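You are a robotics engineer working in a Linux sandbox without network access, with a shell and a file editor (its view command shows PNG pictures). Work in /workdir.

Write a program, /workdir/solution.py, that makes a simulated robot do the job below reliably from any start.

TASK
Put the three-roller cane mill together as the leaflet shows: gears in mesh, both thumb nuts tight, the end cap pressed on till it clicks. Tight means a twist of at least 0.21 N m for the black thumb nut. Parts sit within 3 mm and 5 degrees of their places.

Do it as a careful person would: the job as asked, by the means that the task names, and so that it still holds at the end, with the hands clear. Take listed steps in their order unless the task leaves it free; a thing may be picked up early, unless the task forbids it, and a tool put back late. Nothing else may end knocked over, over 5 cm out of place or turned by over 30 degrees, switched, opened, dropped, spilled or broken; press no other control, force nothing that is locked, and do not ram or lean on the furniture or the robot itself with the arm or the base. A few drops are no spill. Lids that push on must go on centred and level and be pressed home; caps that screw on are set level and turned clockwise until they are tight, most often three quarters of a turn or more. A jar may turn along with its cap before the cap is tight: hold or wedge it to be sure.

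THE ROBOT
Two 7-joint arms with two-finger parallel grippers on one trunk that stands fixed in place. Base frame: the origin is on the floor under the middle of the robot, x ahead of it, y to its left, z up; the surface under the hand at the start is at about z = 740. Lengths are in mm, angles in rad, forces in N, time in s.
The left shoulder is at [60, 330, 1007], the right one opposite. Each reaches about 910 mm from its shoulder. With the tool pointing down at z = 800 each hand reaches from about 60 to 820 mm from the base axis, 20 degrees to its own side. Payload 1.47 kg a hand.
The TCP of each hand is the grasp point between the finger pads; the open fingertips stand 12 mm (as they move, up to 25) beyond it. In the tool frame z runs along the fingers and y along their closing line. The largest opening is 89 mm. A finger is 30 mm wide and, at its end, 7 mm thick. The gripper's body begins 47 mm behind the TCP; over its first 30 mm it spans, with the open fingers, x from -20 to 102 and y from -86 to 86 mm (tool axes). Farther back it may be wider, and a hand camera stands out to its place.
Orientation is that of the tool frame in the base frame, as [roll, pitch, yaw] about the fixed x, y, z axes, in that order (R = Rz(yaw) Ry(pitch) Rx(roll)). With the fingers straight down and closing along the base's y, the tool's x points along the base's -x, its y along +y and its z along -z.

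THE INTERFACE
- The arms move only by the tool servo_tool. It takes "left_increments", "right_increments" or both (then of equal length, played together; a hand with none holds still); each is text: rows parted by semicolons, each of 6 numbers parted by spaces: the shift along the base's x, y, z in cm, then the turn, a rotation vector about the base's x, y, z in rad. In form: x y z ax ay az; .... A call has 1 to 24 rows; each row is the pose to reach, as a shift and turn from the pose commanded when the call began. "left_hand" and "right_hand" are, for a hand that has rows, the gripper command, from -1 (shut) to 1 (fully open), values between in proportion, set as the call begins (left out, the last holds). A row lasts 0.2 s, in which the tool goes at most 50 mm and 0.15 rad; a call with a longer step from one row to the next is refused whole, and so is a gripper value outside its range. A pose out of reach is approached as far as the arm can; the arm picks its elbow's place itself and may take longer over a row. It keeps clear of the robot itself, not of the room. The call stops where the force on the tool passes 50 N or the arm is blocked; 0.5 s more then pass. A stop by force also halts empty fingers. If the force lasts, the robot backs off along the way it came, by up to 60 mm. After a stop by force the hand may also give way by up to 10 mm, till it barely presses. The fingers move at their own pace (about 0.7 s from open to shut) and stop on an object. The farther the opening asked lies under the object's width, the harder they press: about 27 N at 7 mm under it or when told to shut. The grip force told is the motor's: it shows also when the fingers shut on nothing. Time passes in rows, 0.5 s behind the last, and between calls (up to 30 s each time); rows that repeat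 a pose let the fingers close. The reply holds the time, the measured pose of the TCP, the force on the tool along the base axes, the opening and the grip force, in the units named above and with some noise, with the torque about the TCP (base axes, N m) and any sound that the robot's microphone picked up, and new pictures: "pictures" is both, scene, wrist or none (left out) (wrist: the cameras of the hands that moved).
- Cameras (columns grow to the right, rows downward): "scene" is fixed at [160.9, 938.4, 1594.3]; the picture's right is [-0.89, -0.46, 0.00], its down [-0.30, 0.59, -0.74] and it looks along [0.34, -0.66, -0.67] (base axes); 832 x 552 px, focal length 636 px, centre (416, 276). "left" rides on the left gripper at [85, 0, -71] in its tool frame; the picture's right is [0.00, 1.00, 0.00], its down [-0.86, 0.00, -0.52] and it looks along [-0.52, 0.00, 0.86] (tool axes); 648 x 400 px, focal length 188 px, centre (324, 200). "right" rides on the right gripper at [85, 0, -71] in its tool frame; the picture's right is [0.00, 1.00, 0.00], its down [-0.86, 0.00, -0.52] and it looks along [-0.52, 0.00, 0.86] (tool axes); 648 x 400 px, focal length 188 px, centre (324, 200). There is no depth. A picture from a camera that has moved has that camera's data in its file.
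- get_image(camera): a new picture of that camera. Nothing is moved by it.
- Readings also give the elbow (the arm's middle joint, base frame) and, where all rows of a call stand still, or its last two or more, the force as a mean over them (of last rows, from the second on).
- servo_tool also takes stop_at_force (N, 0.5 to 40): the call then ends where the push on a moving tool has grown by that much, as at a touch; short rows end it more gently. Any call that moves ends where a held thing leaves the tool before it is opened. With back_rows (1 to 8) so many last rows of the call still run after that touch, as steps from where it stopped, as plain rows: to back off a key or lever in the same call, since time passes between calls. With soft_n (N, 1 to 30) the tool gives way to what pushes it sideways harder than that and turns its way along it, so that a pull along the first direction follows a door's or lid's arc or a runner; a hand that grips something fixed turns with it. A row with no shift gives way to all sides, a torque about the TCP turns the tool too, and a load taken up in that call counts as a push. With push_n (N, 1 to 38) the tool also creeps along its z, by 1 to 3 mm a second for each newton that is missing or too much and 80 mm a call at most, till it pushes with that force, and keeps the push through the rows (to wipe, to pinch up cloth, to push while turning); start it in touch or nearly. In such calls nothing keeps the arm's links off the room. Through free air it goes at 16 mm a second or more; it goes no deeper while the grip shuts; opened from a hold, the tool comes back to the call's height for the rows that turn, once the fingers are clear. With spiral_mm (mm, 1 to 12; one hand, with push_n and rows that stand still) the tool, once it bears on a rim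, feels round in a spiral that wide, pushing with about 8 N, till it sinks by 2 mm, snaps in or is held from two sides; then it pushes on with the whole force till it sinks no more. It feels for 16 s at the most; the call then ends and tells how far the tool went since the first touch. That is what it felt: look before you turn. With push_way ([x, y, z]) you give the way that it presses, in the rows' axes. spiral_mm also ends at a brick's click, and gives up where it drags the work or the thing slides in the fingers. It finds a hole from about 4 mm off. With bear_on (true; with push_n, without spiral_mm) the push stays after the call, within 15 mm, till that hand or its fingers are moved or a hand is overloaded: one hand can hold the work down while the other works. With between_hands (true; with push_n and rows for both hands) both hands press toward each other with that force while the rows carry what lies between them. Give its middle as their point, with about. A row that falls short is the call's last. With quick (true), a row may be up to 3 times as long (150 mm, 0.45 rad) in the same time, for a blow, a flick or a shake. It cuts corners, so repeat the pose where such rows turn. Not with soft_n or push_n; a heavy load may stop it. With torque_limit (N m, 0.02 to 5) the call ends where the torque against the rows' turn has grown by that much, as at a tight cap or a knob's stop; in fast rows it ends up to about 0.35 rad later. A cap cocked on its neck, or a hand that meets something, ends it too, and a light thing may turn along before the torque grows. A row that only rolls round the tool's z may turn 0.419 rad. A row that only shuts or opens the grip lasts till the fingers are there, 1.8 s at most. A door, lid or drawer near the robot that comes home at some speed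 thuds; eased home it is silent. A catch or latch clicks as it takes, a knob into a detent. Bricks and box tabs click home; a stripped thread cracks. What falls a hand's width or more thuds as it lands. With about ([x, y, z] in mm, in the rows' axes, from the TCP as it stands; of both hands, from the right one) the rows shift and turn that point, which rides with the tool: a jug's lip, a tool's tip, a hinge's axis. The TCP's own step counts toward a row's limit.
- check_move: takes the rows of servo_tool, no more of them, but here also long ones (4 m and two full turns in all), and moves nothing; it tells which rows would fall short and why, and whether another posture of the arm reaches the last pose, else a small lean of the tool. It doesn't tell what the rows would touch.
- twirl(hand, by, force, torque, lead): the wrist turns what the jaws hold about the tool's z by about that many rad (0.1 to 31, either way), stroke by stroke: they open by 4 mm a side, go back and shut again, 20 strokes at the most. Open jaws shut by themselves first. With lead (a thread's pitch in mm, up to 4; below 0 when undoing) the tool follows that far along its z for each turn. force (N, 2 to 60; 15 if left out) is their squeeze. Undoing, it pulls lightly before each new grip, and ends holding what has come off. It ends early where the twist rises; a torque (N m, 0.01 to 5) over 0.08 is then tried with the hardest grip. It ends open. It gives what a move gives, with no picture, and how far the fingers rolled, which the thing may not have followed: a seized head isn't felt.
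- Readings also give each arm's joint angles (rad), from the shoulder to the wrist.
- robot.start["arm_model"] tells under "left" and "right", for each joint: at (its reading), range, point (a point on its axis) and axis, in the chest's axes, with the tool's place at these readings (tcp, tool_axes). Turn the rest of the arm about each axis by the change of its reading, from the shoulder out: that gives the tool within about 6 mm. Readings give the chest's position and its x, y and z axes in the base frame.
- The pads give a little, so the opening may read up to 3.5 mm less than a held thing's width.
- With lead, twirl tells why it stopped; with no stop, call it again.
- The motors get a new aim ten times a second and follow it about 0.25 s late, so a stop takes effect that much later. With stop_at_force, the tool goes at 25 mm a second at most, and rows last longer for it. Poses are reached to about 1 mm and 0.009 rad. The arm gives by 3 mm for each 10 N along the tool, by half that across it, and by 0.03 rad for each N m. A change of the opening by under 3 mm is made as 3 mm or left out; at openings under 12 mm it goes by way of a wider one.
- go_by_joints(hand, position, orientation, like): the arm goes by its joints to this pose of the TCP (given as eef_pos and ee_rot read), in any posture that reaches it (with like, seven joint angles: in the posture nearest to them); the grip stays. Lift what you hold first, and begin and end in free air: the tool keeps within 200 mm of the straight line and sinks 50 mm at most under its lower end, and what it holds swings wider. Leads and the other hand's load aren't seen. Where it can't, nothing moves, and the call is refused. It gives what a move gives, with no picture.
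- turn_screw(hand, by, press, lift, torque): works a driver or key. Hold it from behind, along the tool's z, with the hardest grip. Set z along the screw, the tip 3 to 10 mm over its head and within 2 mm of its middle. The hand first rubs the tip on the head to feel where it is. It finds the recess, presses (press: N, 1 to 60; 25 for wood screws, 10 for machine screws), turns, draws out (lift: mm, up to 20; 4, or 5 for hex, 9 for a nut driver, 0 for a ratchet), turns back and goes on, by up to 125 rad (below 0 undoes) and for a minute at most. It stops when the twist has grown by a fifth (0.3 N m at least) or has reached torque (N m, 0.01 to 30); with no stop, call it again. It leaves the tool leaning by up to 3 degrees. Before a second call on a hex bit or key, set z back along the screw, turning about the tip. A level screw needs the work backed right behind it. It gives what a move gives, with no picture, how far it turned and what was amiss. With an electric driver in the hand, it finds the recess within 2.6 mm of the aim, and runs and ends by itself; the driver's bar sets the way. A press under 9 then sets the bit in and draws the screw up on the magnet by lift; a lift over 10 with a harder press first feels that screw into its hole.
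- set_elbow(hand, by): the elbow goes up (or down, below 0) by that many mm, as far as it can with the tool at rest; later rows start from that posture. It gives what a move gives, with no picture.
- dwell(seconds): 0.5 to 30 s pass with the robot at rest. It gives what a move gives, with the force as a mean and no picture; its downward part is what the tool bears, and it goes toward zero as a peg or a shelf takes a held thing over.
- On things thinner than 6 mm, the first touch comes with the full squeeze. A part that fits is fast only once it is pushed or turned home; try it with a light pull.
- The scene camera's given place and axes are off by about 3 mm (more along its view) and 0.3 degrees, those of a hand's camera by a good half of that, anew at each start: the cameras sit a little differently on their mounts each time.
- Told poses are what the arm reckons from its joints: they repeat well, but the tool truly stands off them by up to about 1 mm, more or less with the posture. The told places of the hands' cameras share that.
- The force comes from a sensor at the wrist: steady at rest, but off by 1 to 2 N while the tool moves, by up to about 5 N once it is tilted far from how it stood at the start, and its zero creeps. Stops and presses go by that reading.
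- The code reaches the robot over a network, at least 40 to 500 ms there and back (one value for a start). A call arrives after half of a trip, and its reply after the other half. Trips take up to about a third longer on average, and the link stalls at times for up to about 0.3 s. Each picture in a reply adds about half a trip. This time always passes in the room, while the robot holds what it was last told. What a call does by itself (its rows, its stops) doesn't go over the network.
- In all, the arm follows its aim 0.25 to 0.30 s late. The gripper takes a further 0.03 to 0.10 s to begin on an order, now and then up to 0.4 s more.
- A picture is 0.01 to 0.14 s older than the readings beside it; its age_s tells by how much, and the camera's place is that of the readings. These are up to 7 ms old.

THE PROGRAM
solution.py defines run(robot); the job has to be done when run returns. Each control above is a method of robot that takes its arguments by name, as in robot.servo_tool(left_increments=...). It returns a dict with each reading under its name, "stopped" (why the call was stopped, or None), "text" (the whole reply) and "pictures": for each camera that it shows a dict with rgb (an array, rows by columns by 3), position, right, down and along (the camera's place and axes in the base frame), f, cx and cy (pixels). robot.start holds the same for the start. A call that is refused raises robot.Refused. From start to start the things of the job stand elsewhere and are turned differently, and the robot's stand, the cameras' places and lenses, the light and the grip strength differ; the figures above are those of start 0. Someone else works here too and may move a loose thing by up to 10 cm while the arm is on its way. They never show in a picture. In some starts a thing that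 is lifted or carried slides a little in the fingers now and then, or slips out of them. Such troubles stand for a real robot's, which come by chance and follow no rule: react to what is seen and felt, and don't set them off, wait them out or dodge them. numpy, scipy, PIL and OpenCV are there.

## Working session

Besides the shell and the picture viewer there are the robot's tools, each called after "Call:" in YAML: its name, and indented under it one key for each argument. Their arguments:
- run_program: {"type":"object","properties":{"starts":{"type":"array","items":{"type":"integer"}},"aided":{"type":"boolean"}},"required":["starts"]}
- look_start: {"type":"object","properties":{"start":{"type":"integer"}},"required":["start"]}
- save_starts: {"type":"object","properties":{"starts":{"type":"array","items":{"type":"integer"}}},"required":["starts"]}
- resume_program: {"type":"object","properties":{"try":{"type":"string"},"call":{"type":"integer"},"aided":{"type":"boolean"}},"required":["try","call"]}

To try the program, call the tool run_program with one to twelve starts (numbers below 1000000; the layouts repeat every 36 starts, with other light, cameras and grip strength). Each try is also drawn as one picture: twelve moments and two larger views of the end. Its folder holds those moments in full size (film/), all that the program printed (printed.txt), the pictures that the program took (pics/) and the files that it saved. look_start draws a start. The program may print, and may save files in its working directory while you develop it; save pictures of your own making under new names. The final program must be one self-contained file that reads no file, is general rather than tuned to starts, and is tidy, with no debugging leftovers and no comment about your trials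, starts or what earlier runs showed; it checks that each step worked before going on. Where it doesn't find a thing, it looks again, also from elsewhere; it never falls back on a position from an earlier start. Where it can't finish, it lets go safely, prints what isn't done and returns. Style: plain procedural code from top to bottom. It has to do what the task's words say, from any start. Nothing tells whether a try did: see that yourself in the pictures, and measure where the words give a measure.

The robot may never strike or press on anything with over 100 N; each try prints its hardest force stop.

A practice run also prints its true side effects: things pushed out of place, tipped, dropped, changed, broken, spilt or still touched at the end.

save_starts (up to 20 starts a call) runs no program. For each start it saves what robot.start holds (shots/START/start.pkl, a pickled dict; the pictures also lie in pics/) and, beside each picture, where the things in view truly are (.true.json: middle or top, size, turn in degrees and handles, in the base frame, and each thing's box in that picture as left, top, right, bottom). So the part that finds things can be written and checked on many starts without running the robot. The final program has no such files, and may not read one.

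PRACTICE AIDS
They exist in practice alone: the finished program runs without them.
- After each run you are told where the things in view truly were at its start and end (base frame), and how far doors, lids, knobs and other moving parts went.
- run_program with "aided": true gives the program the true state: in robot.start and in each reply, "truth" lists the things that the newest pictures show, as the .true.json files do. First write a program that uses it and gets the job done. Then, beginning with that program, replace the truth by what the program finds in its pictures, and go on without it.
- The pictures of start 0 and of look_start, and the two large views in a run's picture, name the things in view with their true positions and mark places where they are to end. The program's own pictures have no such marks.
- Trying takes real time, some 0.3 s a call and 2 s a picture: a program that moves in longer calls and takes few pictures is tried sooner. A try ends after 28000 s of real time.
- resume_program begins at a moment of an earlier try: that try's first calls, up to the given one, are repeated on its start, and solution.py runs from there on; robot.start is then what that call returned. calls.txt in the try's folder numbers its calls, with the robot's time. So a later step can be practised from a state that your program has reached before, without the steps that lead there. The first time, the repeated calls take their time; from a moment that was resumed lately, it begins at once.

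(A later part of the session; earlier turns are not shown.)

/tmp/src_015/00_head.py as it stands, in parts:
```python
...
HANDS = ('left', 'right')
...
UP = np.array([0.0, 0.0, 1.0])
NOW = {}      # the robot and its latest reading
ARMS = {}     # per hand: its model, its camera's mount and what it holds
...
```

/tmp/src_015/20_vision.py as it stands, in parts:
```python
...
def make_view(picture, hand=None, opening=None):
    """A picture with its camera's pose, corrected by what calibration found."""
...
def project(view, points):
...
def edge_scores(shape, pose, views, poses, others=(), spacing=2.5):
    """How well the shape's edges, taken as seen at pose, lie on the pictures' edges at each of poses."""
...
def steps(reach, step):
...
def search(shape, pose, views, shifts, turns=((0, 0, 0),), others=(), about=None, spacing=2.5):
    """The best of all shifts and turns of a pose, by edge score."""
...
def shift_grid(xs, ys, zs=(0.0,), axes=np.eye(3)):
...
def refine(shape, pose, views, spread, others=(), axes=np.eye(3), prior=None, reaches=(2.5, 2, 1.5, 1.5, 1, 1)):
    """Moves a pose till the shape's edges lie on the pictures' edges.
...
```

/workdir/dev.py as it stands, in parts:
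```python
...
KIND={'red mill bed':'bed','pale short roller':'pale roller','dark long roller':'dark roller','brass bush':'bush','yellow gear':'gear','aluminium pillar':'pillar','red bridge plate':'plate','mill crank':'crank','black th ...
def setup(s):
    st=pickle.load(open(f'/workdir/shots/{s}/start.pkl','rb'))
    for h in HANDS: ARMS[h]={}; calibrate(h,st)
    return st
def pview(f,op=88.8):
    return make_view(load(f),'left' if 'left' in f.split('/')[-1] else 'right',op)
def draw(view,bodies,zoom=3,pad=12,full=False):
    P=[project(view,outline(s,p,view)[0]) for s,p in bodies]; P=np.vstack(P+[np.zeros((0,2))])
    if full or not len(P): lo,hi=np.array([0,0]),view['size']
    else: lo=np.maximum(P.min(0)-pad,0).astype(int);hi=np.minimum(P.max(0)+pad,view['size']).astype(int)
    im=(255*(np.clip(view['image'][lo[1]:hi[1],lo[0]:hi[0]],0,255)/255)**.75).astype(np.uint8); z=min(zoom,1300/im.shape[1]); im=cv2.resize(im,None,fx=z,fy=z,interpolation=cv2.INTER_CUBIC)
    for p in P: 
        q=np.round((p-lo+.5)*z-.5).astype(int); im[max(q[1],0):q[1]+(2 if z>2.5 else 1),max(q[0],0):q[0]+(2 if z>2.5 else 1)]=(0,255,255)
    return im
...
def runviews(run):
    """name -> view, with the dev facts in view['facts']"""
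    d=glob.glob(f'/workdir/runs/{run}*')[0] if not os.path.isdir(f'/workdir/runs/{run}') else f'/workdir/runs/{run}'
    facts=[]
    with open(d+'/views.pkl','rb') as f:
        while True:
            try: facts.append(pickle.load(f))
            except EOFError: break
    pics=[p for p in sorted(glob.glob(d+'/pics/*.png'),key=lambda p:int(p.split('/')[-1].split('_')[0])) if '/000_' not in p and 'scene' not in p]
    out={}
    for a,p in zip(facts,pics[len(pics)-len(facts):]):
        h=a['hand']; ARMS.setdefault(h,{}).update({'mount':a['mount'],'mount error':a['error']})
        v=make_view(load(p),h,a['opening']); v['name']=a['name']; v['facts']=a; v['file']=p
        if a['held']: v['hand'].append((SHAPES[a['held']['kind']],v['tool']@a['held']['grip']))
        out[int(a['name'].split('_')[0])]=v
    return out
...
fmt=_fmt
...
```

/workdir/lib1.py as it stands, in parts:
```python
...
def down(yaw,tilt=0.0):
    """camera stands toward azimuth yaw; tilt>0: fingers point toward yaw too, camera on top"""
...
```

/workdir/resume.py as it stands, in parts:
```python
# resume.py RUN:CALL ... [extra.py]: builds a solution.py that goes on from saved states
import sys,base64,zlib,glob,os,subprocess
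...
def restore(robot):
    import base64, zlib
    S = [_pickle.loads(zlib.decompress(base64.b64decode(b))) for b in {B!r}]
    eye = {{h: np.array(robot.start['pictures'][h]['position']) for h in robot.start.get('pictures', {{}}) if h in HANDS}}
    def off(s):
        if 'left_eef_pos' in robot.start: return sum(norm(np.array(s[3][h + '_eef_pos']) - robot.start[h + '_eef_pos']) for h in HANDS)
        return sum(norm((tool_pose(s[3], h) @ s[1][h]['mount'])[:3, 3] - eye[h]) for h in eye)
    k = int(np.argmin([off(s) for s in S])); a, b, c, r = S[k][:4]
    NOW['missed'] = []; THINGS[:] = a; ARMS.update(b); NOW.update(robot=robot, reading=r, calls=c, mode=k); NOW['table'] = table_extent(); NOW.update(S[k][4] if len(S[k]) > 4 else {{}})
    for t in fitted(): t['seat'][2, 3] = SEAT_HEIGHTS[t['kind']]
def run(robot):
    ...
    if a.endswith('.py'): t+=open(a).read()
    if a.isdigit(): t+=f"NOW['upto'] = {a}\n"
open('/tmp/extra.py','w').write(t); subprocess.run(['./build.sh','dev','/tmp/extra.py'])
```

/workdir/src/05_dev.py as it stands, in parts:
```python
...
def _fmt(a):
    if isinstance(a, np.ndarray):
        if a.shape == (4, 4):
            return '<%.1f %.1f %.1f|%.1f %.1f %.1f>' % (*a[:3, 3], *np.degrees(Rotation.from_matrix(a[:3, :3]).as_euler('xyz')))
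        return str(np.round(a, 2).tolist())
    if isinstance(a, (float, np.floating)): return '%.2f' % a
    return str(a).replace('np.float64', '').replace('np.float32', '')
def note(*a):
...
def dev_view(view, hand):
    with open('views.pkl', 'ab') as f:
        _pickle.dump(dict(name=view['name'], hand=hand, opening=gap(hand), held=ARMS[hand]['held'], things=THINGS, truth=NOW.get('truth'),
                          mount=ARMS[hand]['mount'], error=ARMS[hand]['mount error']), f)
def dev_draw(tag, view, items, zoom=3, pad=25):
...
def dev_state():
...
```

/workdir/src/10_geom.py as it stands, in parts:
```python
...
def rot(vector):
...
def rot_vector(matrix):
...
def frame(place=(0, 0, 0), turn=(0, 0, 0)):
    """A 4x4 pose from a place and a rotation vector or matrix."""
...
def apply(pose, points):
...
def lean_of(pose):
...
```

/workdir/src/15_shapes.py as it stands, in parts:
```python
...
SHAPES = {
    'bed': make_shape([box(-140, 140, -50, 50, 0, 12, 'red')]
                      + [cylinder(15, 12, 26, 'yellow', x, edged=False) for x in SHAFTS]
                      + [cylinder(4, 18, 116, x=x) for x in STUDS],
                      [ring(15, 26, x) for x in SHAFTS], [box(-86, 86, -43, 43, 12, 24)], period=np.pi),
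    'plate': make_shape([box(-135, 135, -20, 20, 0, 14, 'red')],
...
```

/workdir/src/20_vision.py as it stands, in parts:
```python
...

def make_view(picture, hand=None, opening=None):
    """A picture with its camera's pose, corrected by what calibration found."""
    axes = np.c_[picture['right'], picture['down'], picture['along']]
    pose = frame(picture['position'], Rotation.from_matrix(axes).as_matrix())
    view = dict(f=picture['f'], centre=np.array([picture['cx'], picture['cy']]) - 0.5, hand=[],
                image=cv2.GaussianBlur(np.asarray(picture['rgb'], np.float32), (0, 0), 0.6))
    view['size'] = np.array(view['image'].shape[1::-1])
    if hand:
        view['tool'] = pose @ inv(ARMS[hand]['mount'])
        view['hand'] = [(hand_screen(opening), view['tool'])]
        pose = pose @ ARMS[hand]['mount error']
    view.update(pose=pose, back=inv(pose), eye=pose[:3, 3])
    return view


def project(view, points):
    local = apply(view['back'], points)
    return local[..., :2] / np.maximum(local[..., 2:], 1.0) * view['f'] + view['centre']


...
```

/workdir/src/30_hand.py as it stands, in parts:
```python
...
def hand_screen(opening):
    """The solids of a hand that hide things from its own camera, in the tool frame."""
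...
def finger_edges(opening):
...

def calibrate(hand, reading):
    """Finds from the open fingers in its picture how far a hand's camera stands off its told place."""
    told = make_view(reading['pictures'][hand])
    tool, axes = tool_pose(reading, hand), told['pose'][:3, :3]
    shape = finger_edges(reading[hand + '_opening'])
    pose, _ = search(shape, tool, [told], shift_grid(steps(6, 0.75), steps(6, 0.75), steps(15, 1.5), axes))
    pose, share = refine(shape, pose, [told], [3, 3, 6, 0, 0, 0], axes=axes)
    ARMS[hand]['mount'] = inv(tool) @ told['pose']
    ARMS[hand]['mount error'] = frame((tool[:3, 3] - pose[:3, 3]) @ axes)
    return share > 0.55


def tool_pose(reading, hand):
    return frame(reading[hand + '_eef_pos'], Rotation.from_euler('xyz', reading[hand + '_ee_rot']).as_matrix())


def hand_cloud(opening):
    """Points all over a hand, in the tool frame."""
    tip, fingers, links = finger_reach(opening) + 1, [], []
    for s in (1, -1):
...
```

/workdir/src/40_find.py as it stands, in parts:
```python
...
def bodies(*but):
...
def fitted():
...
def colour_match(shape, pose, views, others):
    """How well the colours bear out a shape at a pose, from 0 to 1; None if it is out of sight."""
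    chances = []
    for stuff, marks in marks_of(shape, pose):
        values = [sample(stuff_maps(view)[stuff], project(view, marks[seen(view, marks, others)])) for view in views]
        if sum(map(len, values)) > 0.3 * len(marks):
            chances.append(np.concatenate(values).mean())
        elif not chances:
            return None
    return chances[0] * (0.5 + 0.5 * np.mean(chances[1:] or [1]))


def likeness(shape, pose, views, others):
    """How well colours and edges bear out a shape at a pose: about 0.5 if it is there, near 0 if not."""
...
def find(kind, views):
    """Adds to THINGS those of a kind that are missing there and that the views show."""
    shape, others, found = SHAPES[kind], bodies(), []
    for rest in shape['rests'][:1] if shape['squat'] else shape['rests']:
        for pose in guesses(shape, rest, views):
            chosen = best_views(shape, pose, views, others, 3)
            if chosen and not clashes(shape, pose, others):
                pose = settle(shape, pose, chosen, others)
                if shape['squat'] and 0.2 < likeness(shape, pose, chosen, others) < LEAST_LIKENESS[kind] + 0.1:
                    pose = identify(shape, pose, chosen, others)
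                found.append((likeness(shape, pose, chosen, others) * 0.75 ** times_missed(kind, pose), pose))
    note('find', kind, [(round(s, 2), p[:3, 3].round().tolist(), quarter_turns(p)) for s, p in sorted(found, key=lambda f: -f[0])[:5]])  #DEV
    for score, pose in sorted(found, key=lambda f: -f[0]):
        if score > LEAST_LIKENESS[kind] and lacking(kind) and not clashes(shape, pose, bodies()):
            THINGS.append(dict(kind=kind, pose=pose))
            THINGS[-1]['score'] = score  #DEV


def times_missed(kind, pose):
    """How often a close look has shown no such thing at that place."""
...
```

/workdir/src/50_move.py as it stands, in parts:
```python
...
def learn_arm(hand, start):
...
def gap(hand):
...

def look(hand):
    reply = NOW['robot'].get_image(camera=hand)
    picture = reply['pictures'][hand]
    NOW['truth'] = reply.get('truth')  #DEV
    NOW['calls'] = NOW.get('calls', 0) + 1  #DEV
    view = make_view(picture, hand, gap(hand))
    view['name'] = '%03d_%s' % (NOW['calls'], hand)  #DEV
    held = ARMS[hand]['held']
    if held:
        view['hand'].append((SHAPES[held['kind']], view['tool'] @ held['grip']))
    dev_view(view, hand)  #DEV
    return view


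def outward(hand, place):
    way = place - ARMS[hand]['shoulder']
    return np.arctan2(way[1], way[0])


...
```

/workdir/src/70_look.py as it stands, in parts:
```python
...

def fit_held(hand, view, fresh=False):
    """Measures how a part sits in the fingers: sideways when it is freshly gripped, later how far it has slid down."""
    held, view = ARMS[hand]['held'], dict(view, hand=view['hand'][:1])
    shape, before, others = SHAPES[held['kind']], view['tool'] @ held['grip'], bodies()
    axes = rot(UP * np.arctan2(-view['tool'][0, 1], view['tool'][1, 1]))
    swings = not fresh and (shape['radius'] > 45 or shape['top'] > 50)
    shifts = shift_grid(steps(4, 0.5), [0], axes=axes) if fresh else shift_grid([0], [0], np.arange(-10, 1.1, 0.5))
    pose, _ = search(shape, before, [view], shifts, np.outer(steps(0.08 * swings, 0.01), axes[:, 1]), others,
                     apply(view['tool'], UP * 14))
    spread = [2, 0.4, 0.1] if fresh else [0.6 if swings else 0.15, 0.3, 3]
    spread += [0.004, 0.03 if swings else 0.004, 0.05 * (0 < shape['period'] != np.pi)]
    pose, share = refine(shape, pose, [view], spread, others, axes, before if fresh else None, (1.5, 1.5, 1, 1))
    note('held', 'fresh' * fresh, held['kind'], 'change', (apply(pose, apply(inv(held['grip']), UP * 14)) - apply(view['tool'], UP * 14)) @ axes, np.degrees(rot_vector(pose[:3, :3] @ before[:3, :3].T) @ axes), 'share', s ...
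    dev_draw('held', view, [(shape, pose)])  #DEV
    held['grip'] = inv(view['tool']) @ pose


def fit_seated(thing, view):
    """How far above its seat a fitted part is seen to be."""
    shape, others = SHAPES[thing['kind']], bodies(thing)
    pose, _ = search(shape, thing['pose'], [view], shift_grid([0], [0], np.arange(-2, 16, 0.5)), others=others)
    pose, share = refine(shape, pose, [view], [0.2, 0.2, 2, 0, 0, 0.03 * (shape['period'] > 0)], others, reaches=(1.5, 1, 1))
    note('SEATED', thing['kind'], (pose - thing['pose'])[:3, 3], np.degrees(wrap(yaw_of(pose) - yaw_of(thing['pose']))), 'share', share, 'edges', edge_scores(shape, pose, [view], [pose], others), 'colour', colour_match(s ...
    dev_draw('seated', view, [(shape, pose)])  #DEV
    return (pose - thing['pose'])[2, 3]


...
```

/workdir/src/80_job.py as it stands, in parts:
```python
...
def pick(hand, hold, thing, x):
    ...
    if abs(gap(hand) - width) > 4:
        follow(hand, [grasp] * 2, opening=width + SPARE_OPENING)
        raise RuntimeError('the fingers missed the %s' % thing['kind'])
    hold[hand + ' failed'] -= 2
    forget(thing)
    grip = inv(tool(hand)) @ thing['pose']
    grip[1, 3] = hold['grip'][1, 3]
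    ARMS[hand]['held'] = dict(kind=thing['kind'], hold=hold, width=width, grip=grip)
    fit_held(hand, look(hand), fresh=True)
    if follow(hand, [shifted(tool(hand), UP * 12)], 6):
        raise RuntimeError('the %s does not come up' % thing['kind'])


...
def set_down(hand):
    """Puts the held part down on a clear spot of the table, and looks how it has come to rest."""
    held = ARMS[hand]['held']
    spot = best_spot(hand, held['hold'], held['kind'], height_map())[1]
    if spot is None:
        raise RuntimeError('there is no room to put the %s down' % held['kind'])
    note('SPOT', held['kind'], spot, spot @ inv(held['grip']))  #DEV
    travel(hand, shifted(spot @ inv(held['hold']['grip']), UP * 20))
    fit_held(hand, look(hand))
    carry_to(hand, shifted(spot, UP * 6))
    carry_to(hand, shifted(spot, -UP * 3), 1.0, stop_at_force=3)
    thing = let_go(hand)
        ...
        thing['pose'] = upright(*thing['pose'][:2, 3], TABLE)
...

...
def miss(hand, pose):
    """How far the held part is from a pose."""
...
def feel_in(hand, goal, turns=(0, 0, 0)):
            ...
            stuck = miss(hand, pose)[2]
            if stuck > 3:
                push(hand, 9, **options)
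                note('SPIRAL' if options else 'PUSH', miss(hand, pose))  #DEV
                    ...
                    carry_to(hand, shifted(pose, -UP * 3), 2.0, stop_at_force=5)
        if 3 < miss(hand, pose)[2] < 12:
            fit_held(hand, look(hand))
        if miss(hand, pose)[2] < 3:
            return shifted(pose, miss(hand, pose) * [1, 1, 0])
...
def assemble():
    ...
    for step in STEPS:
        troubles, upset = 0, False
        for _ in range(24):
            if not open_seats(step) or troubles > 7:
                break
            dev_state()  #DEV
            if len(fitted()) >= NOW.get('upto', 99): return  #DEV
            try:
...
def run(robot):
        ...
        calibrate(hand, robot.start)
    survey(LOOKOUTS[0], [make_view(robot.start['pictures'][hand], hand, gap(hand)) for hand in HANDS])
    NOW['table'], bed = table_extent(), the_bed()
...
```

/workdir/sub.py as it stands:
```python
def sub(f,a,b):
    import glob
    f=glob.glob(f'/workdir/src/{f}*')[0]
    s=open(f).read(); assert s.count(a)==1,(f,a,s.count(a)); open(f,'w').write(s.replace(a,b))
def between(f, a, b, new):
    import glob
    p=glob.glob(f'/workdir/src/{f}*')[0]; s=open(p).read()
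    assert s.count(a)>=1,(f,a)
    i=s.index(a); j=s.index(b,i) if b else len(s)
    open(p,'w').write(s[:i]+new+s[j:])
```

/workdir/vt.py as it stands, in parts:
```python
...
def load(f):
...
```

```bash
cd /workdir && awk '$1>86 && $1<175' runs/017_start9/log.txt | sed 's/ q \[[^]]*\]//; s/stopped in row \([0-9]*\)[^:]*: the force on the tool changed[^|]*/TOUCH\1/; s/  follow left/L/; s/, /,/g' | cut -c1-230; grep -h "LOWER.*roller" runs/017_start*/log.txt | cut -c1-100
```

```text
  86.2 #30 L 3 <582.4 209.6 909.2|179.9 0.5 -49.1> err [-0.2,0.4,0.0] F [0.0,-0.1,0.1] op 30.40 0.00  
  86.2 #31 SEATED pale roller [0.21,-0.22,1.05] -0.00 share 0.49 edges [0.54] colour 0.46
  86.2 #31 STEP pale roller 48 cost 0.01 left 0.00 <536.2 537.7 740.2|-0.0 -0.0 -0.0>
  86.2 #31 travel left heights [174,175,180,184,187]
  91.0 #32 L 18 <453.3 560.8 927.9|179.9 0.3 -15.3> err [-0.13,-0.01,0.01] F [0.0,0.0,0.2] op 30.40 0.10  
  91.0 #33 view 1 pale roller <535.3 537.4 740.2|0.0 0.0 -0.0> [-0.96,-0.34,0.02] like 0.43 0.54
  93.3 #34 L 6 <535.8 537.9 892.7|179.9 0.2 -15.1> err [0.52,0.5,-0.63] F [-0.1,0.0,0.2] op 30.40 0.10  
  93.3 #35 view 2 pale roller <535.5 537.4 740.0|0.0 -0.0 -15.0> [0.26,0.04,-0.14] like 0.39 0.34
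  97.0 #36 L 14 <535.4 536.6 843.4|-179.8 -0.2 -14.6> err [-0.14,-0.83,0.21] F [0.1,0.0,0.3] op 30.40 0.10  
  98.0 #37 L 2 <535.8 537.4 843.6|179.7 0.1 -15.2> err [0.26,-0.03,0.41] F [-0.1,-1.2,0.7] op 16.00 21.80  
  98.0 #38 held fresh pale roller change [-1.9,-0.2,0.03] [0.14,0.4,0.0] share 0.58 edges 0.55
  99.5 #39 L 3 <535.7 537.5 855.2|179.9 0.1 -15.1> err [-0.1,0.1,-0.4] F [0.1,0.0,-2.7] op 16.00 22.20  
  99.5 #39 travel left heights [119,119,147,152,178,136,199,219,254]
 108.4 #41 L 36 <561.6 197.3 1006.0|179.9 0.4 -79.1> err [-0.82,0.48,0.18] F [0.0,0.0,-2.4] op 16.00 21.80  
 108.4 #42 held  pale roller change [-0.57,0.09,1.68] [0.15,0.85,0.0] share 0.56 edges 0.48
 108.4 #42 mill <582.5 159.1 739.9|-0.0 0.0 -93.9> moved [1.05,-0.51,-0.4] share 0.76 edges 0.69
 111.2 #43 L 9 <580.0 113.0 882.3|179.6 1.3 -79.0> err [0.69,-0.13,-0.87] F [0.0,0.0,-2.6] op 16.00 22.00  
 111.2 #44 held  pale roller change [-1.61,-0.27,2.7] [0.15,-0.57,0.0] share 0.66 edges 0.56
 111.2 #44 mill <582.5 159.3 739.7|-0.0 0.0 -93.9> moved [-0.05,0.26,-0.2] share 0.76 edges 0.66
 112.8 #45 L 3 <578.7 115.0 871.2|-179.8 0.9 -79.0> err [0.08,-0.03,1.74] F [-0.4,0.0,-0.8] op 16.00 22.30  
 114.0 #46 L 10 <578.6 114.9 871.1|-179.9 1.0 -79.0> err [-0.02,-0.13,19.24] F [-0.1,0.0,-1.5] op 16.00 21.80 TOUCH3
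 114.0 #46 LOWER pale roller [-0.11,0.18,16.23]
 115.4 #47 L 4 <579.6 113.5 871.0|-179.8 0.6 -79.1> err [1.0,-1.4,-0.1] F [-1.8,-0.4,7.0] op 16.00 22.20  
 115.4 #47 PUSH [1.19,-1.77,16.15]
 130.5 #48 L 4 <577.0 109.3 858.2|-177.9 -0.3 -80.0> err [-2.6,-4.2,-12.8] F [0.1,0.0,-1.4] op 15.70 21.50 stopped in row 4 (left hand): it sank and bears again,or is held from two sides; the commanded pose is now the measured one
 130.5 #48 SPIRAL [2.03,-6.98,3.48]
 131.8 #49 L 4 <578.5 108.3 858.2|-178.9 0.4 -79.4> err [-2.15,0.24,6.34] F [-0.6,-0.2,-0.8] op 15.70 21.20 TOUCH4
 131.8 #50 held  pale roller change [-0.38,0.04,2.07] [0.2,-2.41,-0.0] share 0.70 edges 0.58
 133.4 #51 L 6 <578.2 111.0 857.9|-179.3 -0.3 -79.2> err [-0.22,-4.91,8.13] F [0.9,0.9,0.5] op 15.70 21.40 TOUCH4
 133.4 #51 LOWER pale roller [0.04,-2.56,5.05]
 134.8 #52 L 4 <578.7 109.5 857.9|-179.4 -0.5 -79.3> err [0.5,-1.5,0.0] F [-1.1,1.8,6.7] op 15.70 21.50  
 134.8 #52 PUSH [0.42,-4.48,5.06]
 151.7 #53 L 4 <580.2 109.4 858.1|-179.4 -0.3 -76.4> err [1.5,-0.1,0.2] F [-1.7,2.2,4.6] op 16.00 21.60  the left tool went since the first touch: [1.6,-0.2,0.1]
 151.7 #53 SPIRAL [1.95,-4.15,5.25]
 151.7 #54 held  pale roller change [0.09,-0.02,1.19] [0.32,-0.07,-0.0] share 0.71 edges 0.56
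 153.2 #55 L 6 <579.5 110.2 858.0|-179.5 -1.1 -77.0> err [1.16,-5.59,9.42] F [-0.3,0.3,-0.8] op 16.00 21.60 TOUCH4
 153.2 #55 LOWER pale roller [0.87,-4.62,6.38]
 154.7 #56 L 4 <580.1 110.4 857.9|-179.7 -1.1 -77.0> err [0.6,0.2,-0.1] F [-3.7,1.8,6.6] op 15.70 21.10  
 154.7 #56 PUSH [1.19,-4.49,6.28]
 171.6 #57 L 4 <578.4 113.3 857.4|-179.4 -1.4 -76.5> err [-1.7,2.9,-0.5] F [-1.2,-1.3,5.7] op 16.00 21.60  the left tool went since the first touch: [-1.7,2.9,-0.6]
 171.6 #57 SPIRAL [0.1,-1.94,5.8]
 171.6 #58 held  pale roller change [-0.28,-0.12,-0.58] [-0.17,1.23,-0.0] share 0.71 edges 0.56
 171.6 #58 TROUBLE the pale roller does not go in
 173.8 #59 L 7 <577.2 115.1 882.9|-179.4 -1.1 -76.4> err [-1.2,1.8,-4.5] F [0.2,-0.1,-2.7] op 16.00 22.40  
 173.8 #59 SPOT pale roller <523.0 531.0 740.0|0.0 0.0 -30.0> <519.1 533.1 836.4|-179.5 -0.5 -30.1>
 173.8 #59 travel left heights [143,135,126,126,126,111,111,111,112,112]
  82.9 #27 LOWER pale roller [1.52, 0.25, 1.32]
 113.9 #45 LOWER pale roller [1.33, -0.33, 2.35]
 180.5 #80 LOWER dark roller [0.85, 0.46, 8.08]
  81.2 #27 LOWER dark roller [0.44, 0.3, 2.11]
 112.5 #46 LOWER pale roller [1.08, 0.88, -1.91]
 198.4 #85 LOWER pale roller [0.31, -0.01, 1.21]
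  88.2 #28 LOWER pale roller [-0.19, 0.54, -0.78]
 121.5 #46 LOWER dark roller [-0.35, 0.35, 2.4]
 210.1 #85 LOWER pale roller [0.3, -0.52, 11.94]
  83.7 #28 LOWER pale roller [0.48, -0.12, 1.05]
 114.0 #46 LOWER pale roller [-0.11, 0.18, 16.23]
 133.4 #51 LOWER pale roller [0.04, -2.56, 5.05]
 153.2 #55 LOWER pale roller [0.87, -4.62, 6.38]
 249.5 #93 LOWER pale roller [0.03, -0.5, 1.59]
 452.8 #183 LOWER dark roller [0.27, 0.36, -0.04]
```

```bash
cd /workdir && cat > theld.py <<'EOF'
from dev import *
for run in sys.argv[2:]:
    V=runviews(run); ks=sorted(V); last=None; line=''
    print(run, 'mount err', ARMS['left']['mount error'][:3,3].round(1))
    for k in ks:
        v=V[k]; h=v['facts']['held']
        if not h or h['kind'] not in sys.argv[1]: 
            if line: print(line)
            line=''; continue
        sh=SHAPES[h['kind']]; pose=v['tool']@h['grip']; c=apply(pose,sh['middle'])
        U=[u for u in v['facts']['truth'] or [] if KIND.get(u['name'])==h['kind']]
        if not U: continue
        u=min(U,key=lambda u:norm(u['centre']-c)); axes=rot(UP*np.arctan2(-v['tool'][0,1],v['tool'][1,1]))
        if norm(u['centre']-c)>15: continue
        line=(line or '  %d %s'%(k,h['kind']))+' | %s t%.0f/%.1f'%(((c-u['centre'])@axes).round(1),u['tilt'],np.degrees(lean_of(pose)))
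EOF
python theld.py "pale roller dark roller pillar" 017_start9 017_start2 017_start4 017_start6
```

```text
017_start9 mount err [-0.4  0.9 -1.5]
  21 pale roller | [ 4.5 -1.  -0.8] t1/0.0 | [ 2.7 -0.2 -0.5] t1/0.1 | [ 1.7 -1.1  0.5] t1/0.1
  38 pale roller | [ 4.8 -1.4 -0.4] t1/0.0 | [ 1.4  0.  -0. ] t1/0.1 | [0.5 0.3 1.5] t1/0.3 | [-2.  -0.   2.6] t2/1.1 | [-0.5  0.3  4.5] t2/1.3 | [ 0.6 -0.3  5. ] t1/0.4 | [ 0.6 -0.7  5.5] t1/0.9
  85 pale roller | [ 3.6 -0.9 -0.9] t1/0.1 | [ 2.6 -0.9 -0.6] t0/0.2 | [ 1.3 -0.9  0.5] t2/0.2
  104 dark roller | [ 1.4 -2.5  1.8] t87/87.4
  138 dark roller | [2.2 0.1 1.9] t90/91.3
  159 dark roller | [4.7 0.7 1.2] t90/90.6 | [ 2.1 -1.5 -0.3] t1/0.5
  176 dark roller | [ 4.  -1.5  0.3] t0/0.0 | [ 1.8 -0.7 -0.4] t1/0.2 | [ 1.1 -0.   1.2] t1/0.1
  193 pillar | [ 3.  -0.7  0.4] t1/0.1 | [ 2.1 -0.4  0.6] t0/0.2 | [ 2.8 -0.  -0.3] t0/0.1
  212 pillar | [3.7 0.  0.1] t0/0.0 | [ 2.1 -0.1  0.1] t0/0.2 | [1.8 0.1 0.4] t1/0.2
017_start2 mount err [-1.9 -1.6  0.5]
  20 pale roller | [ 0.6  1.8 -0.3] t1/0.1 | [-0.1  2.  -0.3] t1/0.2 | [ 0.4  2.  -0.1] t1/0.1
  37 pale roller | [ 1.7  2.3 -0.2] t1/0.0 | [-0.1  1.1 -0.1] t1/0.1 | [ 0.1  1.3 -0.8] t2/0.2
  55 dark roller | [-1.8  1.5  2.1] t90/91.7 | [-2.   1.5 -1.2] t1/0.6
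  73 dark roller | [ 2.   0.9 -0.1] t1/0.2 | [ 0.4  1.2 -0.3] t1/0.3 | [-0.2  1.6  0.4] t1/0.1
  91 pillar | [-1.5  1.7 -0.6] t1/0.0 | [ 0.5  2.  -0.2] t0/0.4 | [ 0.4  1.7 -0.7] t0/0.1
  110 pillar | [-1.4  1.6  0.2] t1/0.0 | [-0.9  1.7 -0.1] t1/0.3 | [-0.1  1.4 -0.8] t1/0.1
017_start4 mount err [-1.8  2.2 -1. ]
  20 dark roller | [ 4.2  0.1 -0.2] t0/0.0 | [ 2.4  0.6 -1. ] t0/0.1 | [2.1 0.5 1.1] t1/0.1
  38 pale roller | [ 3.4 -1.9 -1. ] t0/0.0 | [ 2.2  0.9 -0.2] t0/0.1 | [ 1.9  0.6 -1.7] t1/0.2
  58 pale roller | [-1.1  1.1  4.1] t90/91.8 | [ 4.9 -1.   3.8] t2/0.7
  77 pale roller | [ 5.2 -1.7 -0.7] t0/0.1 | [ 3.3  0.3 -0. ] t0/0.0 | [ 3.3  0.2 -0.4] t1/0.2
  95 pillar | [ 4.6 -1.9  0.4] t0/0.1 | [2.8 0.3 0.1] t1/0.4 | [ 3.4  0.2 -0.8] t0/0.1
  115 pillar | [ 4.9 -1.6 -0.1] t1/0.0 | [1.7 0.4 0. ] t0/0.3 | [-0.6  0.6  1.9] t2/0.2
017_start6 mount err [-0.4  0.5  0.6]
  20 pale roller | [ 1.5 -2.5 -0.1] t1/0.2 | [ 2.  -2.1 -0.1] t1/0.4 | [ 2.4 -1.5 -1.1] t1/0.2
  38 dark roller | [ 2.8 -1.4  0.6] t1/0.2 | [ 1.7 -0.4 -0.1] t0/0.3 | [ 1.3 -1.2  1. ] t1/0.2
  58 pale roller | [0.5 1.1 1.4] t90/91.3 | [ 1.4 -0.6  1. ] t1/0.1
  77 pale roller | [-0.9 -2.2 -0.3] t1/0.2 | [ 1.6 -1.5  0.3] t0/0.5 | [ 0.6 -1.9  1.1] t1/0.2
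  97 pillar | [ 0.8 -2.9  1. ] t1/0.1 | [ 1.3 -2.3  0.9] t1/0.1 | [ 1.2 -1.9  1. ] t0/0.1
  117 pillar | [ 3.5 -1.8  0.2] t1/0.2 | [ 1.6 -1.7  0. ] t0/0.5 | [ 1.7 -1.4  0.1] t0/0.1
```

```bash
cd /workdir && cat > t.py <<'EOF'
from dev import *
for run,kk,kind in (('017_start9',(33,35,38,42),'pale roller'),('017_start4',(90,92,95),'pillar'),('017_start4',(110,112,115),'pillar')):
    V=runviews(run)
    for k in sorted(V):
        if kk[0]-1<=k<=kk[-1]:
            v=V[k]; h=v['facts']['held']
            U=[u for u in v['facts']['truth'] or [] if KIND.get(u['name'])==kind]
            u=min(U,key=lambda u:norm(u['centre']-v['tool'][:3,3]))
            print(k,fmt(v['tool']),u, h and fmt(v['tool']@h['grip']))
EOF
python t.py | cut -c1-330; ./lg 017_start4 'view . pillar|held.*pillar'
```

```text
33 <451.9 562.3 927.9|179.9 0.3 -15.3> {'name': 'pale short roller', 'centre': [537.0, 536.0, 799.0], 'size': [46.0, 46.0, 119.0], 'yaw': 169.0, 'tilt': 0, 'foot_top_z': [740.0, 859.0]} None
35 <534.1 539.4 892.8|179.9 0.2 -15.1> {'name': 'pale short roller', 'centre': [537.0, 536.0, 799.0], 'size': [46.0, 46.0, 119.0], 'yaw': 169.0, 'tilt': 0, 'foot_top_z': [740.0, 859.0]} None
38 <534.2 539.1 843.6|179.7 0.1 -15.1> {'name': 'pale short roller', 'centre': [538.0, 536.0, 800.0], 'size': [46.0, 46.0, 119.0], 'yaw': 168.0, 'tilt': 1, 'foot_top_z': [740.0, 859.0]} <533.7 538.6 740.1|-0.0 0.0 -14.9>
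42 <561.7 199.0 1006.0|179.9 0.4 -79.0> {'name': 'pale short roller', 'centre': [562.0, 196.0, 962.0], 'size': [46.0, 46.0, 119.0], 'yaw': 104.0, 'tilt': 1, 'foot_top_z': [902.0, 1022.0]} <561.8 197.3 902.5|0.0 -0.1 -78.9>
90 <530.7 621.2 882.9|-180.0 0.1 -0.0> {'name': 'aluminium pillar', 'centre': [622.0, 618.0, 777.0], 'size': [24.0, 24.0, 74.0], 'yaw': 64.0, 'tilt': 0, 'foot_top_z': [740.0, 814.0]} None
92 <616.6 619.5 850.3|-180.0 0.1 -0.1> {'name': 'aluminium pillar', 'centre': [622.0, 618.0, 777.0], 'size': [24.0, 24.0, 74.0], 'yaw': 64.0, 'tilt': 0, 'foot_top_z': [740.0, 814.0]} None
95 <616.0 619.6 816.8|-179.7 -0.2 -0.1> {'name': 'aluminium pillar', 'centre': [621.0, 618.0, 777.0], 'size': [24.0, 24.0, 74.0], 'yaw': 64.0, 'tilt': 0, 'foot_top_z': [740.0, 814.0]} <616.5 620.0 740.4|0.1 -0.0 0.1>
110 <804.5 416.9 864.5|-180.0 -28.6 -0.1> {'name': 'aluminium pillar', 'centre': [850.0, 414.0, 777.0], 'size': [24.0, 24.0, 74.0], 'yaw': -112.0, 'tilt': 0, 'foot_top_z': [740.0, 814.0]} None
112 <845.7 415.1 854.1|-180.0 -28.6 -0.1> {'name': 'aluminium pillar', 'centre': [850.0, 414.0, 777.0], 'size': [24.0, 24.0, 74.0], 'yaw': -112.0, 'tilt': 0, 'foot_top_z': [740.0, 814.0]} None
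115 <845.2 415.5 818.6|-179.9 -28.6 -0.1> {'name': 'aluminium pillar', 'centre': [850.0, 414.0, 777.0], 'size': [24.0, 24.0, 74.0], 'yaw': -112.0, 'tilt': 1, 'foot_top_z': [740.0, 814.0]} <845.2 415.6 739.9|0.0 -0.0 -0.0>
 206.4 #90 view 1 pillar <618.9 619.4 740.2|-0.0 -0.0 0.0> [0.3,-1.06,-0.12] like 0.44 0.46
 208.6 #92 view 2 pillar <618.8 619.7 740.0|0.0 -0.0 0.0> [-0.09,0.31,-0.18] like 0.65 0.75
 212.4 #95 held fresh pillar change [-1.49,0.13,-0.01] [0.17,-0.01,0.0] share 0.61 edges 0.59
 220.4 #99 held  pillar change [0.54,0.04,-0.75] [-0.0,0.11,-0.0] share 0.77 edges 0.60
 223.9 #101 held  pillar change [0.26,0.0,-0.31] [0.0,0.41,0.0] share 0.76 edges 0.58
 244.7 #110 view 1 pillar <848.0 415.0 739.8|-0.0 0.0 -0.0> [-0.31,-0.96,-0.23] like 0.41 0.34
 246.6 #112 view 2 pillar <847.3 414.9 740.0|-0.0 0.0 -0.0> [-0.76,-0.09,0.2] like 0.41 0.50
 250.9 #115 held fresh pillar change [-2.26,0.01,-0.03] [0.17,-0.15,-0.0] share 0.47 edges 0.32
 261.3 #119 held  pillar change [-0.47,-0.21,1.99] [-0.16,2.5,-0.0] share 0.60 edges 0.43
 263.2 #121 held  pillar change [0.63,0.25,-2.61] [0.18,-1.8,-0.0] share 0.67 edges 0.47
```

```bash
cd /workdir && cat > t.py <<'EOF'
from dev import *
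import re
for run in ('017_start9','017_start4','017_start2'):
    V=runviews(run); R={}
    for l in open(f'runs/{run}/log.txt'):
        m=re.match(r'\s*\S+ #(\d+)\s+follow (\w+) \d+ <(.*?)\|(.*?)>',l)
        if m: R[int(m.group(1))]=(m.group(2),frame([float(a) for a in m.group(3).split()],Rotation.from_euler('xyz',[float(a) for a in m.group(4).split()],degrees=True).as_matrix()))
    print(run,'mount',fmt(V[max(V)]['facts']['mount']))
    n=0
    for k in sorted(V):
        if k-1 in R and R[k-1][0]=='left'==V[k]['facts']['hand'] and k%7==0 and n<6:
            n+=1; print('  ',k,fmt(inv(R[k-1][1])@make_view(load(V[k]['file']))['pose']), fmt(inv(R[k-1][1])@V[k]['tool']))
EOF
python t.py; cat runs/017_start4/pics/000_left.json; echo; cat $(ls runs/017_start4/pics/*left.json | sed -n 3p); cat vt.py
```

```text
017_start9 mount <86.0 0.8 -71.3|-31.1 -0.0 90.1>
   14 <84.5 -0.5 -71.5|-31.1 0.0 90.1> <-1.5 -1.4 -0.3|-0.0 -0.0 0.0>
   21 <84.2 -0.0 -71.4|-31.1 -0.0 90.0> <-1.8 -0.8 -0.2|0.0 -0.0 -0.1>
   35 <83.9 -0.2 -71.4|-31.1 0.0 90.0> <-2.1 -1.0 -0.1|-0.0 0.0 -0.0>
   42 <84.3 0.3 -71.2|-31.1 0.0 90.0> <-1.7 -0.5 0.0|-0.0 -0.0 -0.1>
   91 <84.1 0.5 -71.4|-31.1 0.0 90.0> <-1.9 -0.2 -0.1|-0.0 -0.0 -0.1>
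   126 <84.3 -0.5 -71.4|-31.1 0.1 90.0> <-1.7 -1.3 -0.2|-0.1 -0.0 -0.0>
017_start4 mount <86.2 0.1 -71.2|-31.1 0.0 90.0>
   35 <84.4 -0.1 -71.8|-31.1 0.0 90.0> <-1.8 -0.2 -0.6|0.0 0.0 -0.0>
   42 <85.1 0.9 -71.6|-31.1 0.0 90.1> <-1.1 0.7 -0.5|0.0 -0.0 0.0>
   49 <85.4 1.2 -71.5|-31.2 0.1 90.0> <-0.9 1.2 -0.4|-0.0 -0.1 -0.0>
   77 <84.0 -0.3 -71.2|-31.2 -0.0 90.0> <-2.2 -0.5 -0.0|0.1 -0.0 -0.0>
   112 <84.4 -0.2 -72.0|-31.1 -0.1 90.1> <-1.8 -0.5 -0.8|0.1 0.0 0.0>
   119 <85.2 1.1 -71.6|-31.2 0.0 90.0> <-1.1 1.0 -0.5|0.0 -0.1 0.0>
017_start2 mount <85.5 -0.8 -71.4|-31.1 0.0 90.0>
   70 <84.6 1.2 -71.5|-31.1 0.0 90.0> <-0.9 2.0 -0.0|0.0 0.0 0.0>
   84 <85.8 1.0 -71.8|-31.1 -0.0 89.9> <0.3 1.8 -0.4|0.0 0.0 -0.1>
   91 <86.0 0.8 -71.4|-31.1 -0.0 89.9> <0.5 1.6 0.0|0.0 0.0 -0.1>
   105 <85.7 0.7 -71.1|-31.1 0.0 89.9> <0.2 1.6 0.4|-0.0 0.0 -0.0>
   147 <86.1 0.3 -71.4|-31.1 0.0 90.0> <0.6 1.0 0.1|0.0 0.0 0.0>
   154 <86.0 0.6 -71.2|-31.1 -0.0 90.0> <0.4 1.4 0.2|0.0 0.0 -0.0>
{"position": [248.0, 205.0, 1195.0], "right": [0.0002, 1.0, 0.0013], "down": [0.8559, -0.0009, 0.5171], "along": [0.5171, 0.0011, -0.8559], "f": 187.5, "cx": 324.0, "cy": 200.0, "age_s": 0.043}
{"position": [663.9, 400.2, 1150.1], "right": [-0.0054, -1.0, -0.0022], "down": [-0.9569, 0.0045, 0.2906], "along": [-0.2905, 0.0037, -0.9569], "f": 187.5, "cx": 324.0, "cy": 200.0, "age_s": 0.025}import json, numpy as np
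from PIL import Image
np.set_printoptions(suppress=True,precision=2,linewidth=160)
def load(f):
    f=f.replace('.png','')
    c=json.load(open(f+'.json')); c={k:(np.array(v,float) if isinstance(v,list) else v) for k,v in c.items()}
    c['rgb']=np.array(Image.open(f+'.png').convert('RGB')); return c
def ray(c,u,v): return c['along']+c['right']*(u-c['cx'])/c['f']+c['down']*(v-c['cy'])/c['f']
def onz(c,u,v,z):
    d=ray(c,u,v); return c['position']+d*(z-c['position'][2])/d[2]
def tri(*obs):
    A=np.zeros((3,3));b=np.zeros(3)
    for c,u,v in obs:
        d=ray(c,u,v);d/=np.linalg.norm(d);M=np.eye(3)-np.outer(d,d);A+=M;b+=M@c['position']
    return np.linalg.solve(A,b)
def truth(s):
    T={}
    for c in ['scene','left','right']:
        for t in json.load(open(f'/workdir/shots/{s}/pics/000_{c}.true.json'))['things']:
            T[(t['name'],tuple(t['centre']))]=t
    return list(T.values())
```

```bash
cd /workdir && cat > t.py <<'EOF'
from dev import *
import re
for run in ('017_start9','017_start4','017_start2','017_start6'):
    V=runviews(run); R={}
    for l in open(f'runs/{run}/log.txt'):
        m=re.match(r'\s*\S+ #(\d+)\s+follow (\w+) \d+ <(.*?)\|(.*?)>',l)
        if m: R[int(m.group(1))]=(m.group(2),frame([float(a) for a in m.group(3).split()],Rotation.from_euler('xyz',[float(a) for a in m.group(4).split()],degrees=True).as_matrix()))
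    for hand in HANDS:
        A=[];b=[];W=[]
        for k in sorted(V):
            if k-1 in R and R[k-1][0]==hand==V[k]['facts']['hand']:
                T=R[k-1][1]; C=make_view(load(V[k]['file']))['pose']; A.append(np.c_[T[:3,:3],np.eye(3)]); b.append(C[:3,3]-T[:3,3]); W.append(rot_vector(T[:3,:3].T@C[:3,:3]))
        if len(A)<3: continue
        A=np.vstack(A);b=np.concatenate(b); x=np.linalg.lstsq(A,b,rcond=1e-3)[0]
        print(run,hand,len(b)//3,x.round(2),'res',(A@x-b).reshape(-1,3).std(0).round(2),'rot sd deg',np.degrees(np.std(W,0)).round(3))
EOF
python t.py
```

```text
017_start9 left 148 [ 85.05  -0.04 -70.62  -0.87   0.46   0.72] res [0.19 0.15 0.19] rot sd deg [0.04 0.04 0.03]
017_start9 right 17 [ 84.97   0.11 -70.53  -0.71  -0.38  -0.2 ] res [0.2  0.21 0.17] rot sd deg [0.03 0.02 0.03]
017_start4 left 110 [ 85.07  -0.02 -70.72  -1.14   0.21   0.73] res [0.16 0.17 0.15] rot sd deg [0.05 0.04 0.03]
017_start4 right 18 [ 85.07  -0.04 -70.94  -0.62  -0.82  -0.61] res [0.15 0.14 0.13] rot sd deg [0.04 0.04 0.03]
017_start2 left 139 [ 85.05   0.04 -70.52  -0.35  -0.98   0.87] res [0.17 0.17 0.19] rot sd deg [0.03 0.04 0.03]
017_start2 right 25 [ 84.98  -0.14 -70.82   0.84  -0.9   -0.37] res [0.19 0.15 0.19] rot sd deg [0.03 0.04 0.04]
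017_start6 left 104 [ 85.1    0.02 -70.59  -0.31   1.16   0.94] res [0.18 0.2  0.27] rot sd deg [0.06 0.05 0.03]
017_start6 right 12 [ 85.22   0.14 -70.43  -1.2    0.43  -0.01] res [0.11 0.16 0.29] rot sd deg [0.03 0.04 0.04]
```

```bash
cd /workdir && cat > /tmp/e.py <<'EOF'
from sub import *
between('20','def make_view(','def project(','''def make_view(picture, pose):
    """A picture with the pose of its camera."""
    image = cv2.GaussianBlur(np.asarray(picture['rgb'], np.float32), (0, 0), 0.6)
    return dict(image=image, size=np.array(image.shape[1::-1]), f=picture['f'], hand=[],
                centre=np.array([picture['cx'], picture['cy']]) - 0.5, pose=pose, back=inv(pose), eye=pose[:3, 3])


''')
between('30','def calibrate(','def tool_pose(','''def calibrate(hand, reading):
    """Finds from the open fingers in its picture where a hand's camera sits. Returns whether they were plain to see."""
    picture = reading['pictures'][hand]
    axes = Rotation.from_matrix(np.c_[picture['right'], picture['down'], picture['along']]).as_matrix()
    told, shape = make_view(picture, frame(picture['position'], axes)), finger_edges(reading[hand + '_opening'])
    pose, _ = search(shape, tool_pose(reading, hand), [told], shift_grid(steps(6, 0.75), steps(6, 0.75), steps(15, 1.5), axes))
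    pose, share = refine(shape, pose, [told], [3, 3, 6, 0, 0, 0], axes=axes)
    ARMS[hand]['mount'] = inv(pose) @ told['pose']
    return share > 0.55


def hand_view(hand, picture, reading):
    """A picture of a hand's camera, with what the hand and its load hide in it."""
    at, held = tool_pose(reading, hand), ARMS[hand]['held']
    load = [(SHAPES[held['kind']], at @ held['grip'])] if held else []
    return dict(make_view(picture, at @ ARMS[hand]['mount']), tool=at, hand=[(hand_screen(reading[hand + '_opening']), at)] + load)


''')
between('50','def look(hand):','def outward(','''def look(hand):
    reply = NOW['robot'].get_image(camera=hand)
    view = hand_view(hand, reply['pictures'][hand], NOW['reading'])
    NOW['calls'], NOW['truth'] = NOW.get('calls', 0) + 1, reply.get('truth')  #DEV
    view['name'] = '%03d_%s' % (NOW['calls'], hand)  #DEV
    dev_view(view, hand)  #DEV
    return view


''')
sub('05',"mount=ARMS[hand]['mount'], error=ARMS[hand]['mount error'])","mount=ARMS[hand]['mount'], tool=view.get('tool'))")
sub('05',"Rotation.from_matrix(a[:3, :3]).as_euler('xyz')","Rotation.from_matrix(a[:3, :3] @ rot((1e-5, 2e-5, 0))).as_euler('xyz')")
sub('80',"[make_view(robot.start['pictures'][hand], hand, gap(hand)) for hand in HANDS]","[hand_view(hand, robot.start['pictures'][hand], robot.start) for hand in HANDS]")
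between('70','def fit_held(','def fit_seated(','''def fit_held(hand, view):
    """Measures how a part sits in the fingers: sideways when it is freshly gripped, later how far it has slid down."""
    held, view = ARMS[hand]['held'], dict(view, hand=view['hand'][:1])
    fresh = 'gripped' not in held
    shape, before, others = SHAPES[held['kind']], view['tool'] @ held.get('gripped', held['grip']), bodies()
    axes = rot(UP * np.arctan2(-view['tool'][0, 1], view['tool'][1, 1]))
    swings = not fresh and (shape['radius'] > 45 or shape['top'] > 50)
    shifts = shift_grid(steps(4, 0.5), [0], axes=axes) if fresh else shift_grid([0], [0], np.arange(-10, 1.1, 0.5))
    pose, _ = search(shape, before, [view], shifts, np.outer(steps(0.08 * swings, 0.01), axes[:, 1]), others,
                     apply(view['tool'], UP * 14))
    spread = [2, 0.4, 0.1] if fresh else [0.6 if swings else 0.15, 0.3, 3]
    spread += [0.004, 0.03 if swings else 0.004, 0.05 * (0 < shape['period'] != np.pi)]
    pose, share = refine(shape, pose, [view], spread, others, axes, before if fresh else None, (1.5, 1.5, 1, 1))
    note('held', 'fresh' * fresh, held['kind'], 'change', (apply(pose, apply(inv(inv(view['tool']) @ before), UP * 14)) - apply(view['tool'], UP * 14)) @ axes, np.degrees(rot_vector(pose[:3, :3] @ before[:3, :3].T) @ axes), 'share', share, 'edges', edge_scores(shape, pose, [view], [pose], others)[0])  #DEV
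    dev_draw('held', view, [(shape, pose)])  #DEV
    held['grip'] = inv(view['tool']) @ pose
    held.setdefault('gripped', held['grip'])


''')
sub('80',"fit_held(hand, look(hand), fresh=True)","fit_held(hand, look(hand))")
sub('80',"""            if stuck > 3:
""","""            if stuck > (4.5 if options else 2.5):
""")
sub('80',"""        if 3 < miss(hand, pose)[2] < 12:
            fit_held(hand, look(hand))
        if miss(hand, pose)[2] < 3:""","""        if 4.5 < miss(hand, pose)[2] < 12:
            fit_held(hand, look(hand))
        if miss(hand, pose)[2] < 4.5:""")
sub('40',"""            chances.append(np.concatenate(values).mean())
        elif not chances:
            return None
    return chances[0] * (0.5 + 0.5 * np.mean(chances[1:] or [1]))""","""            chances.append(np.concatenate(values).mean())
    return chances[0] * (0.5 + 0.5 * np.mean(chances[1:] or [1])) if chances else None""")
sub('40',"found.append((likeness(shape, pose, chosen, others) * 0.75 ** times_missed(kind, pose), pose))","found.append((likeness(shape, pose, chosen, others), pose))")
sub('40',"    for score, pose in sorted(found, key=lambda f: -f[0]):\n        if","    for score, pose in sorted(found, key=lambda f: -f[0] * 0.7 ** times_missed(kind, f[1])):\n        if")
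sub('80',"""        troubles, upset = 0, False
""","""        troubles, upset = 0, False
        upset = NOW.pop('upset', False)  #DEV
""")
sub('80',"""            dev_state()  #DEV
            if len""","""            NOW['upset'] = upset; dev_state(); del NOW['upset']  #DEV
            if len""")
s=open('dev.py').read()
s=s.replace("for h in HANDS: ARMS[h]={}; calibrate(h,st)","for h in HANDS: learn_arm(h,st); calibrate(h,st)")
a=s.index("def pview("); b=s.index("def draw(")
s=s[:a]+'''def told(pic): return frame(pic['position'],Rotation.from_matrix(np.c_[pic['right'],pic['down'],pic['along']]).as_matrix())
def old_view(pic,h,op,tool=None):
    tool=told(pic)@inv(ARMS[h].get('told mount',ARMS[h]['mount'])) if tool is None else tool
    return dict(make_view(pic,tool@ARMS[h]['mount']),tool=tool,hand=[(hand_screen(op),tool)])
def pview(f,op=88.8):
    return old_view(load(f),'left' if 'left' in f.split('/')[-1] else 'right',op)
'''+s[b:]
s=s.replace("""ARMS.setdefault(h,{}).update({'mount':a['mount'],'mount error':a['error']})
        v=make_view(load(p),h,a['opening']);""","""ARMS.setdefault(h,{}).update({'mount':a['mount']@a['error'],'told mount':a['mount']} if 'error' in a else {'mount':a['mount'],'told mount':frame((85,0,-70.6),a['mount'][:3,:3])})
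        v=old_view(load(p),h,a['opening'],a.get('tool'));""")
open('dev.py','w').write(s)
s=open('resume.py').read()
s=s.replace("    for t in fitted(): t['seat']","""    for h in HANDS:
        if 'mount error' in ARMS[h]: ARMS[h]['mount'] = ARMS[h]['mount'] @ ARMS[h].pop('mount error')
    NOW['missed'] = []
    for t in fitted(): t['seat']""")
s=s.replace("    if a.isdigit()","    if a == 'upset': t+=\"NOW['upset'] = True\\n\"\n    if a.isdigit()")
open('resume.py','w').write(s)
EOF
PYTHONPATH=. python /tmp/e.py; python resume.py 017_start2:389 upset; grep -n "^389\|^388\|^390" runs/017_start2/calls.txt | cut -c1-150
```

```text
1711 solution.py
388:388 1094.9 s servo_tool
389:389 1097.8 s servo_tool
390:390 1099.0 s servo_tool
```

Call:
resume_program:
  try: "017_start2"
  call: 389
  aided: true

```text
start 2: the program ran to its end; ended at 1580 s after 197 calls; force stops 0; side effects: none; picture: runs/018_start2/film.png
truly, at the start (base frame, mm): red mill bed middle [599.0, 206.0, 798.0], turned -92.0 degrees; pale short roller middle [427.0, 458.0, 799.0], turned -106.0 degrees; brass bush middle [708.0, 654.0, 751.0], turned 127.0 degrees; yellow gear middle [723.0, 231.0, 746.0], turned -161.0 degrees; dark long roller middle [571.0, 470.0, 763.0], turned -89.0 degrees; brass bush middle [530.0, 437.0, 751.0], turned 63.0 degrees; yellow gear middle [747.0, 9.0, 746.0], turned 45.0 degrees; pale short roller middle [544.0, 515.0, 799.0], turned 116.0 degrees; brass bush middle [426.0, 380.0, 751.0], turned -92.0 degrees; yellow gear middle [799.0, -216.0, 746.0], turned -159.0 degrees; aluminium pillar middle [499.0, 244.0, 777.0], turned 57.0 degrees; aluminium pillar middle [390.0, 267.0, 777.0], turned -22.0 degrees; red bridge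 plate middle [403.0, 40.0, 747.0], turned -81.0 degrees; mill crank middle [496.0, 73.0, 767.0], turned 75.0 degrees; black thumb nut middle [694.0, 133.0, 747.0], turned 79.0 degrees; black thumb nut middle [715.0, -91.0, 747.0], turned -104.0 degrees
truly, at the end (base frame, mm): red mill bed middle [599.0, 206.0, 798.0], turned -92.0 degrees; pale short roller middle [600.0, 253.0, 816.0], turned -167.0 degrees; yellow gear middle [597.0, 157.0, 863.0], turned -76.0 degrees; dark long roller middle [598.0, 205.0, 827.0], turned 89.0 degrees; brass bush middle [600.0, 253.0, 846.0], turned 46.0 degrees; yellow gear middle [600.0, 253.0, 863.0], turned 13.0 degrees; pale short roller middle [597.0, 157.0, 816.0], turned 103.0 degrees; brass bush middle [598.0, 204.0, 846.0], turned -108.0 degrees; yellow gear middle [597.0, 204.0, 863.0], turned 179.0 degrees; aluminium pillar middle [602.0, 324.0, 797.0], turned 72.0 degrees; aluminium pillar middle [595.0, 88.0, 797.0], turned -33.0 degrees; red bridge plate middle [598.0, 205.0, 841.0], turned -92.0 degrees; mill crank middle [597.0, 145.0, 897.0], turned -91.0 degrees; black thumb nut middle [602.0, 324.0, 855.0], turned 137.0 degrees; black thumb nut middle [595.0, 88.0, 855.0], turned -32.0 degrees; green end cap middle [597.0, 203.0, 897.0], turned -121.0 degrees
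Trying again: no crank is found that a hand can take
Trying again: no crank is found that a hand can take
Trying again: the crank slipped out of the fingers
Trying again: no crank is found that a hand can take
Trying again: the crank is not where it was
Trying again: the crank slipped out of the fingers
```

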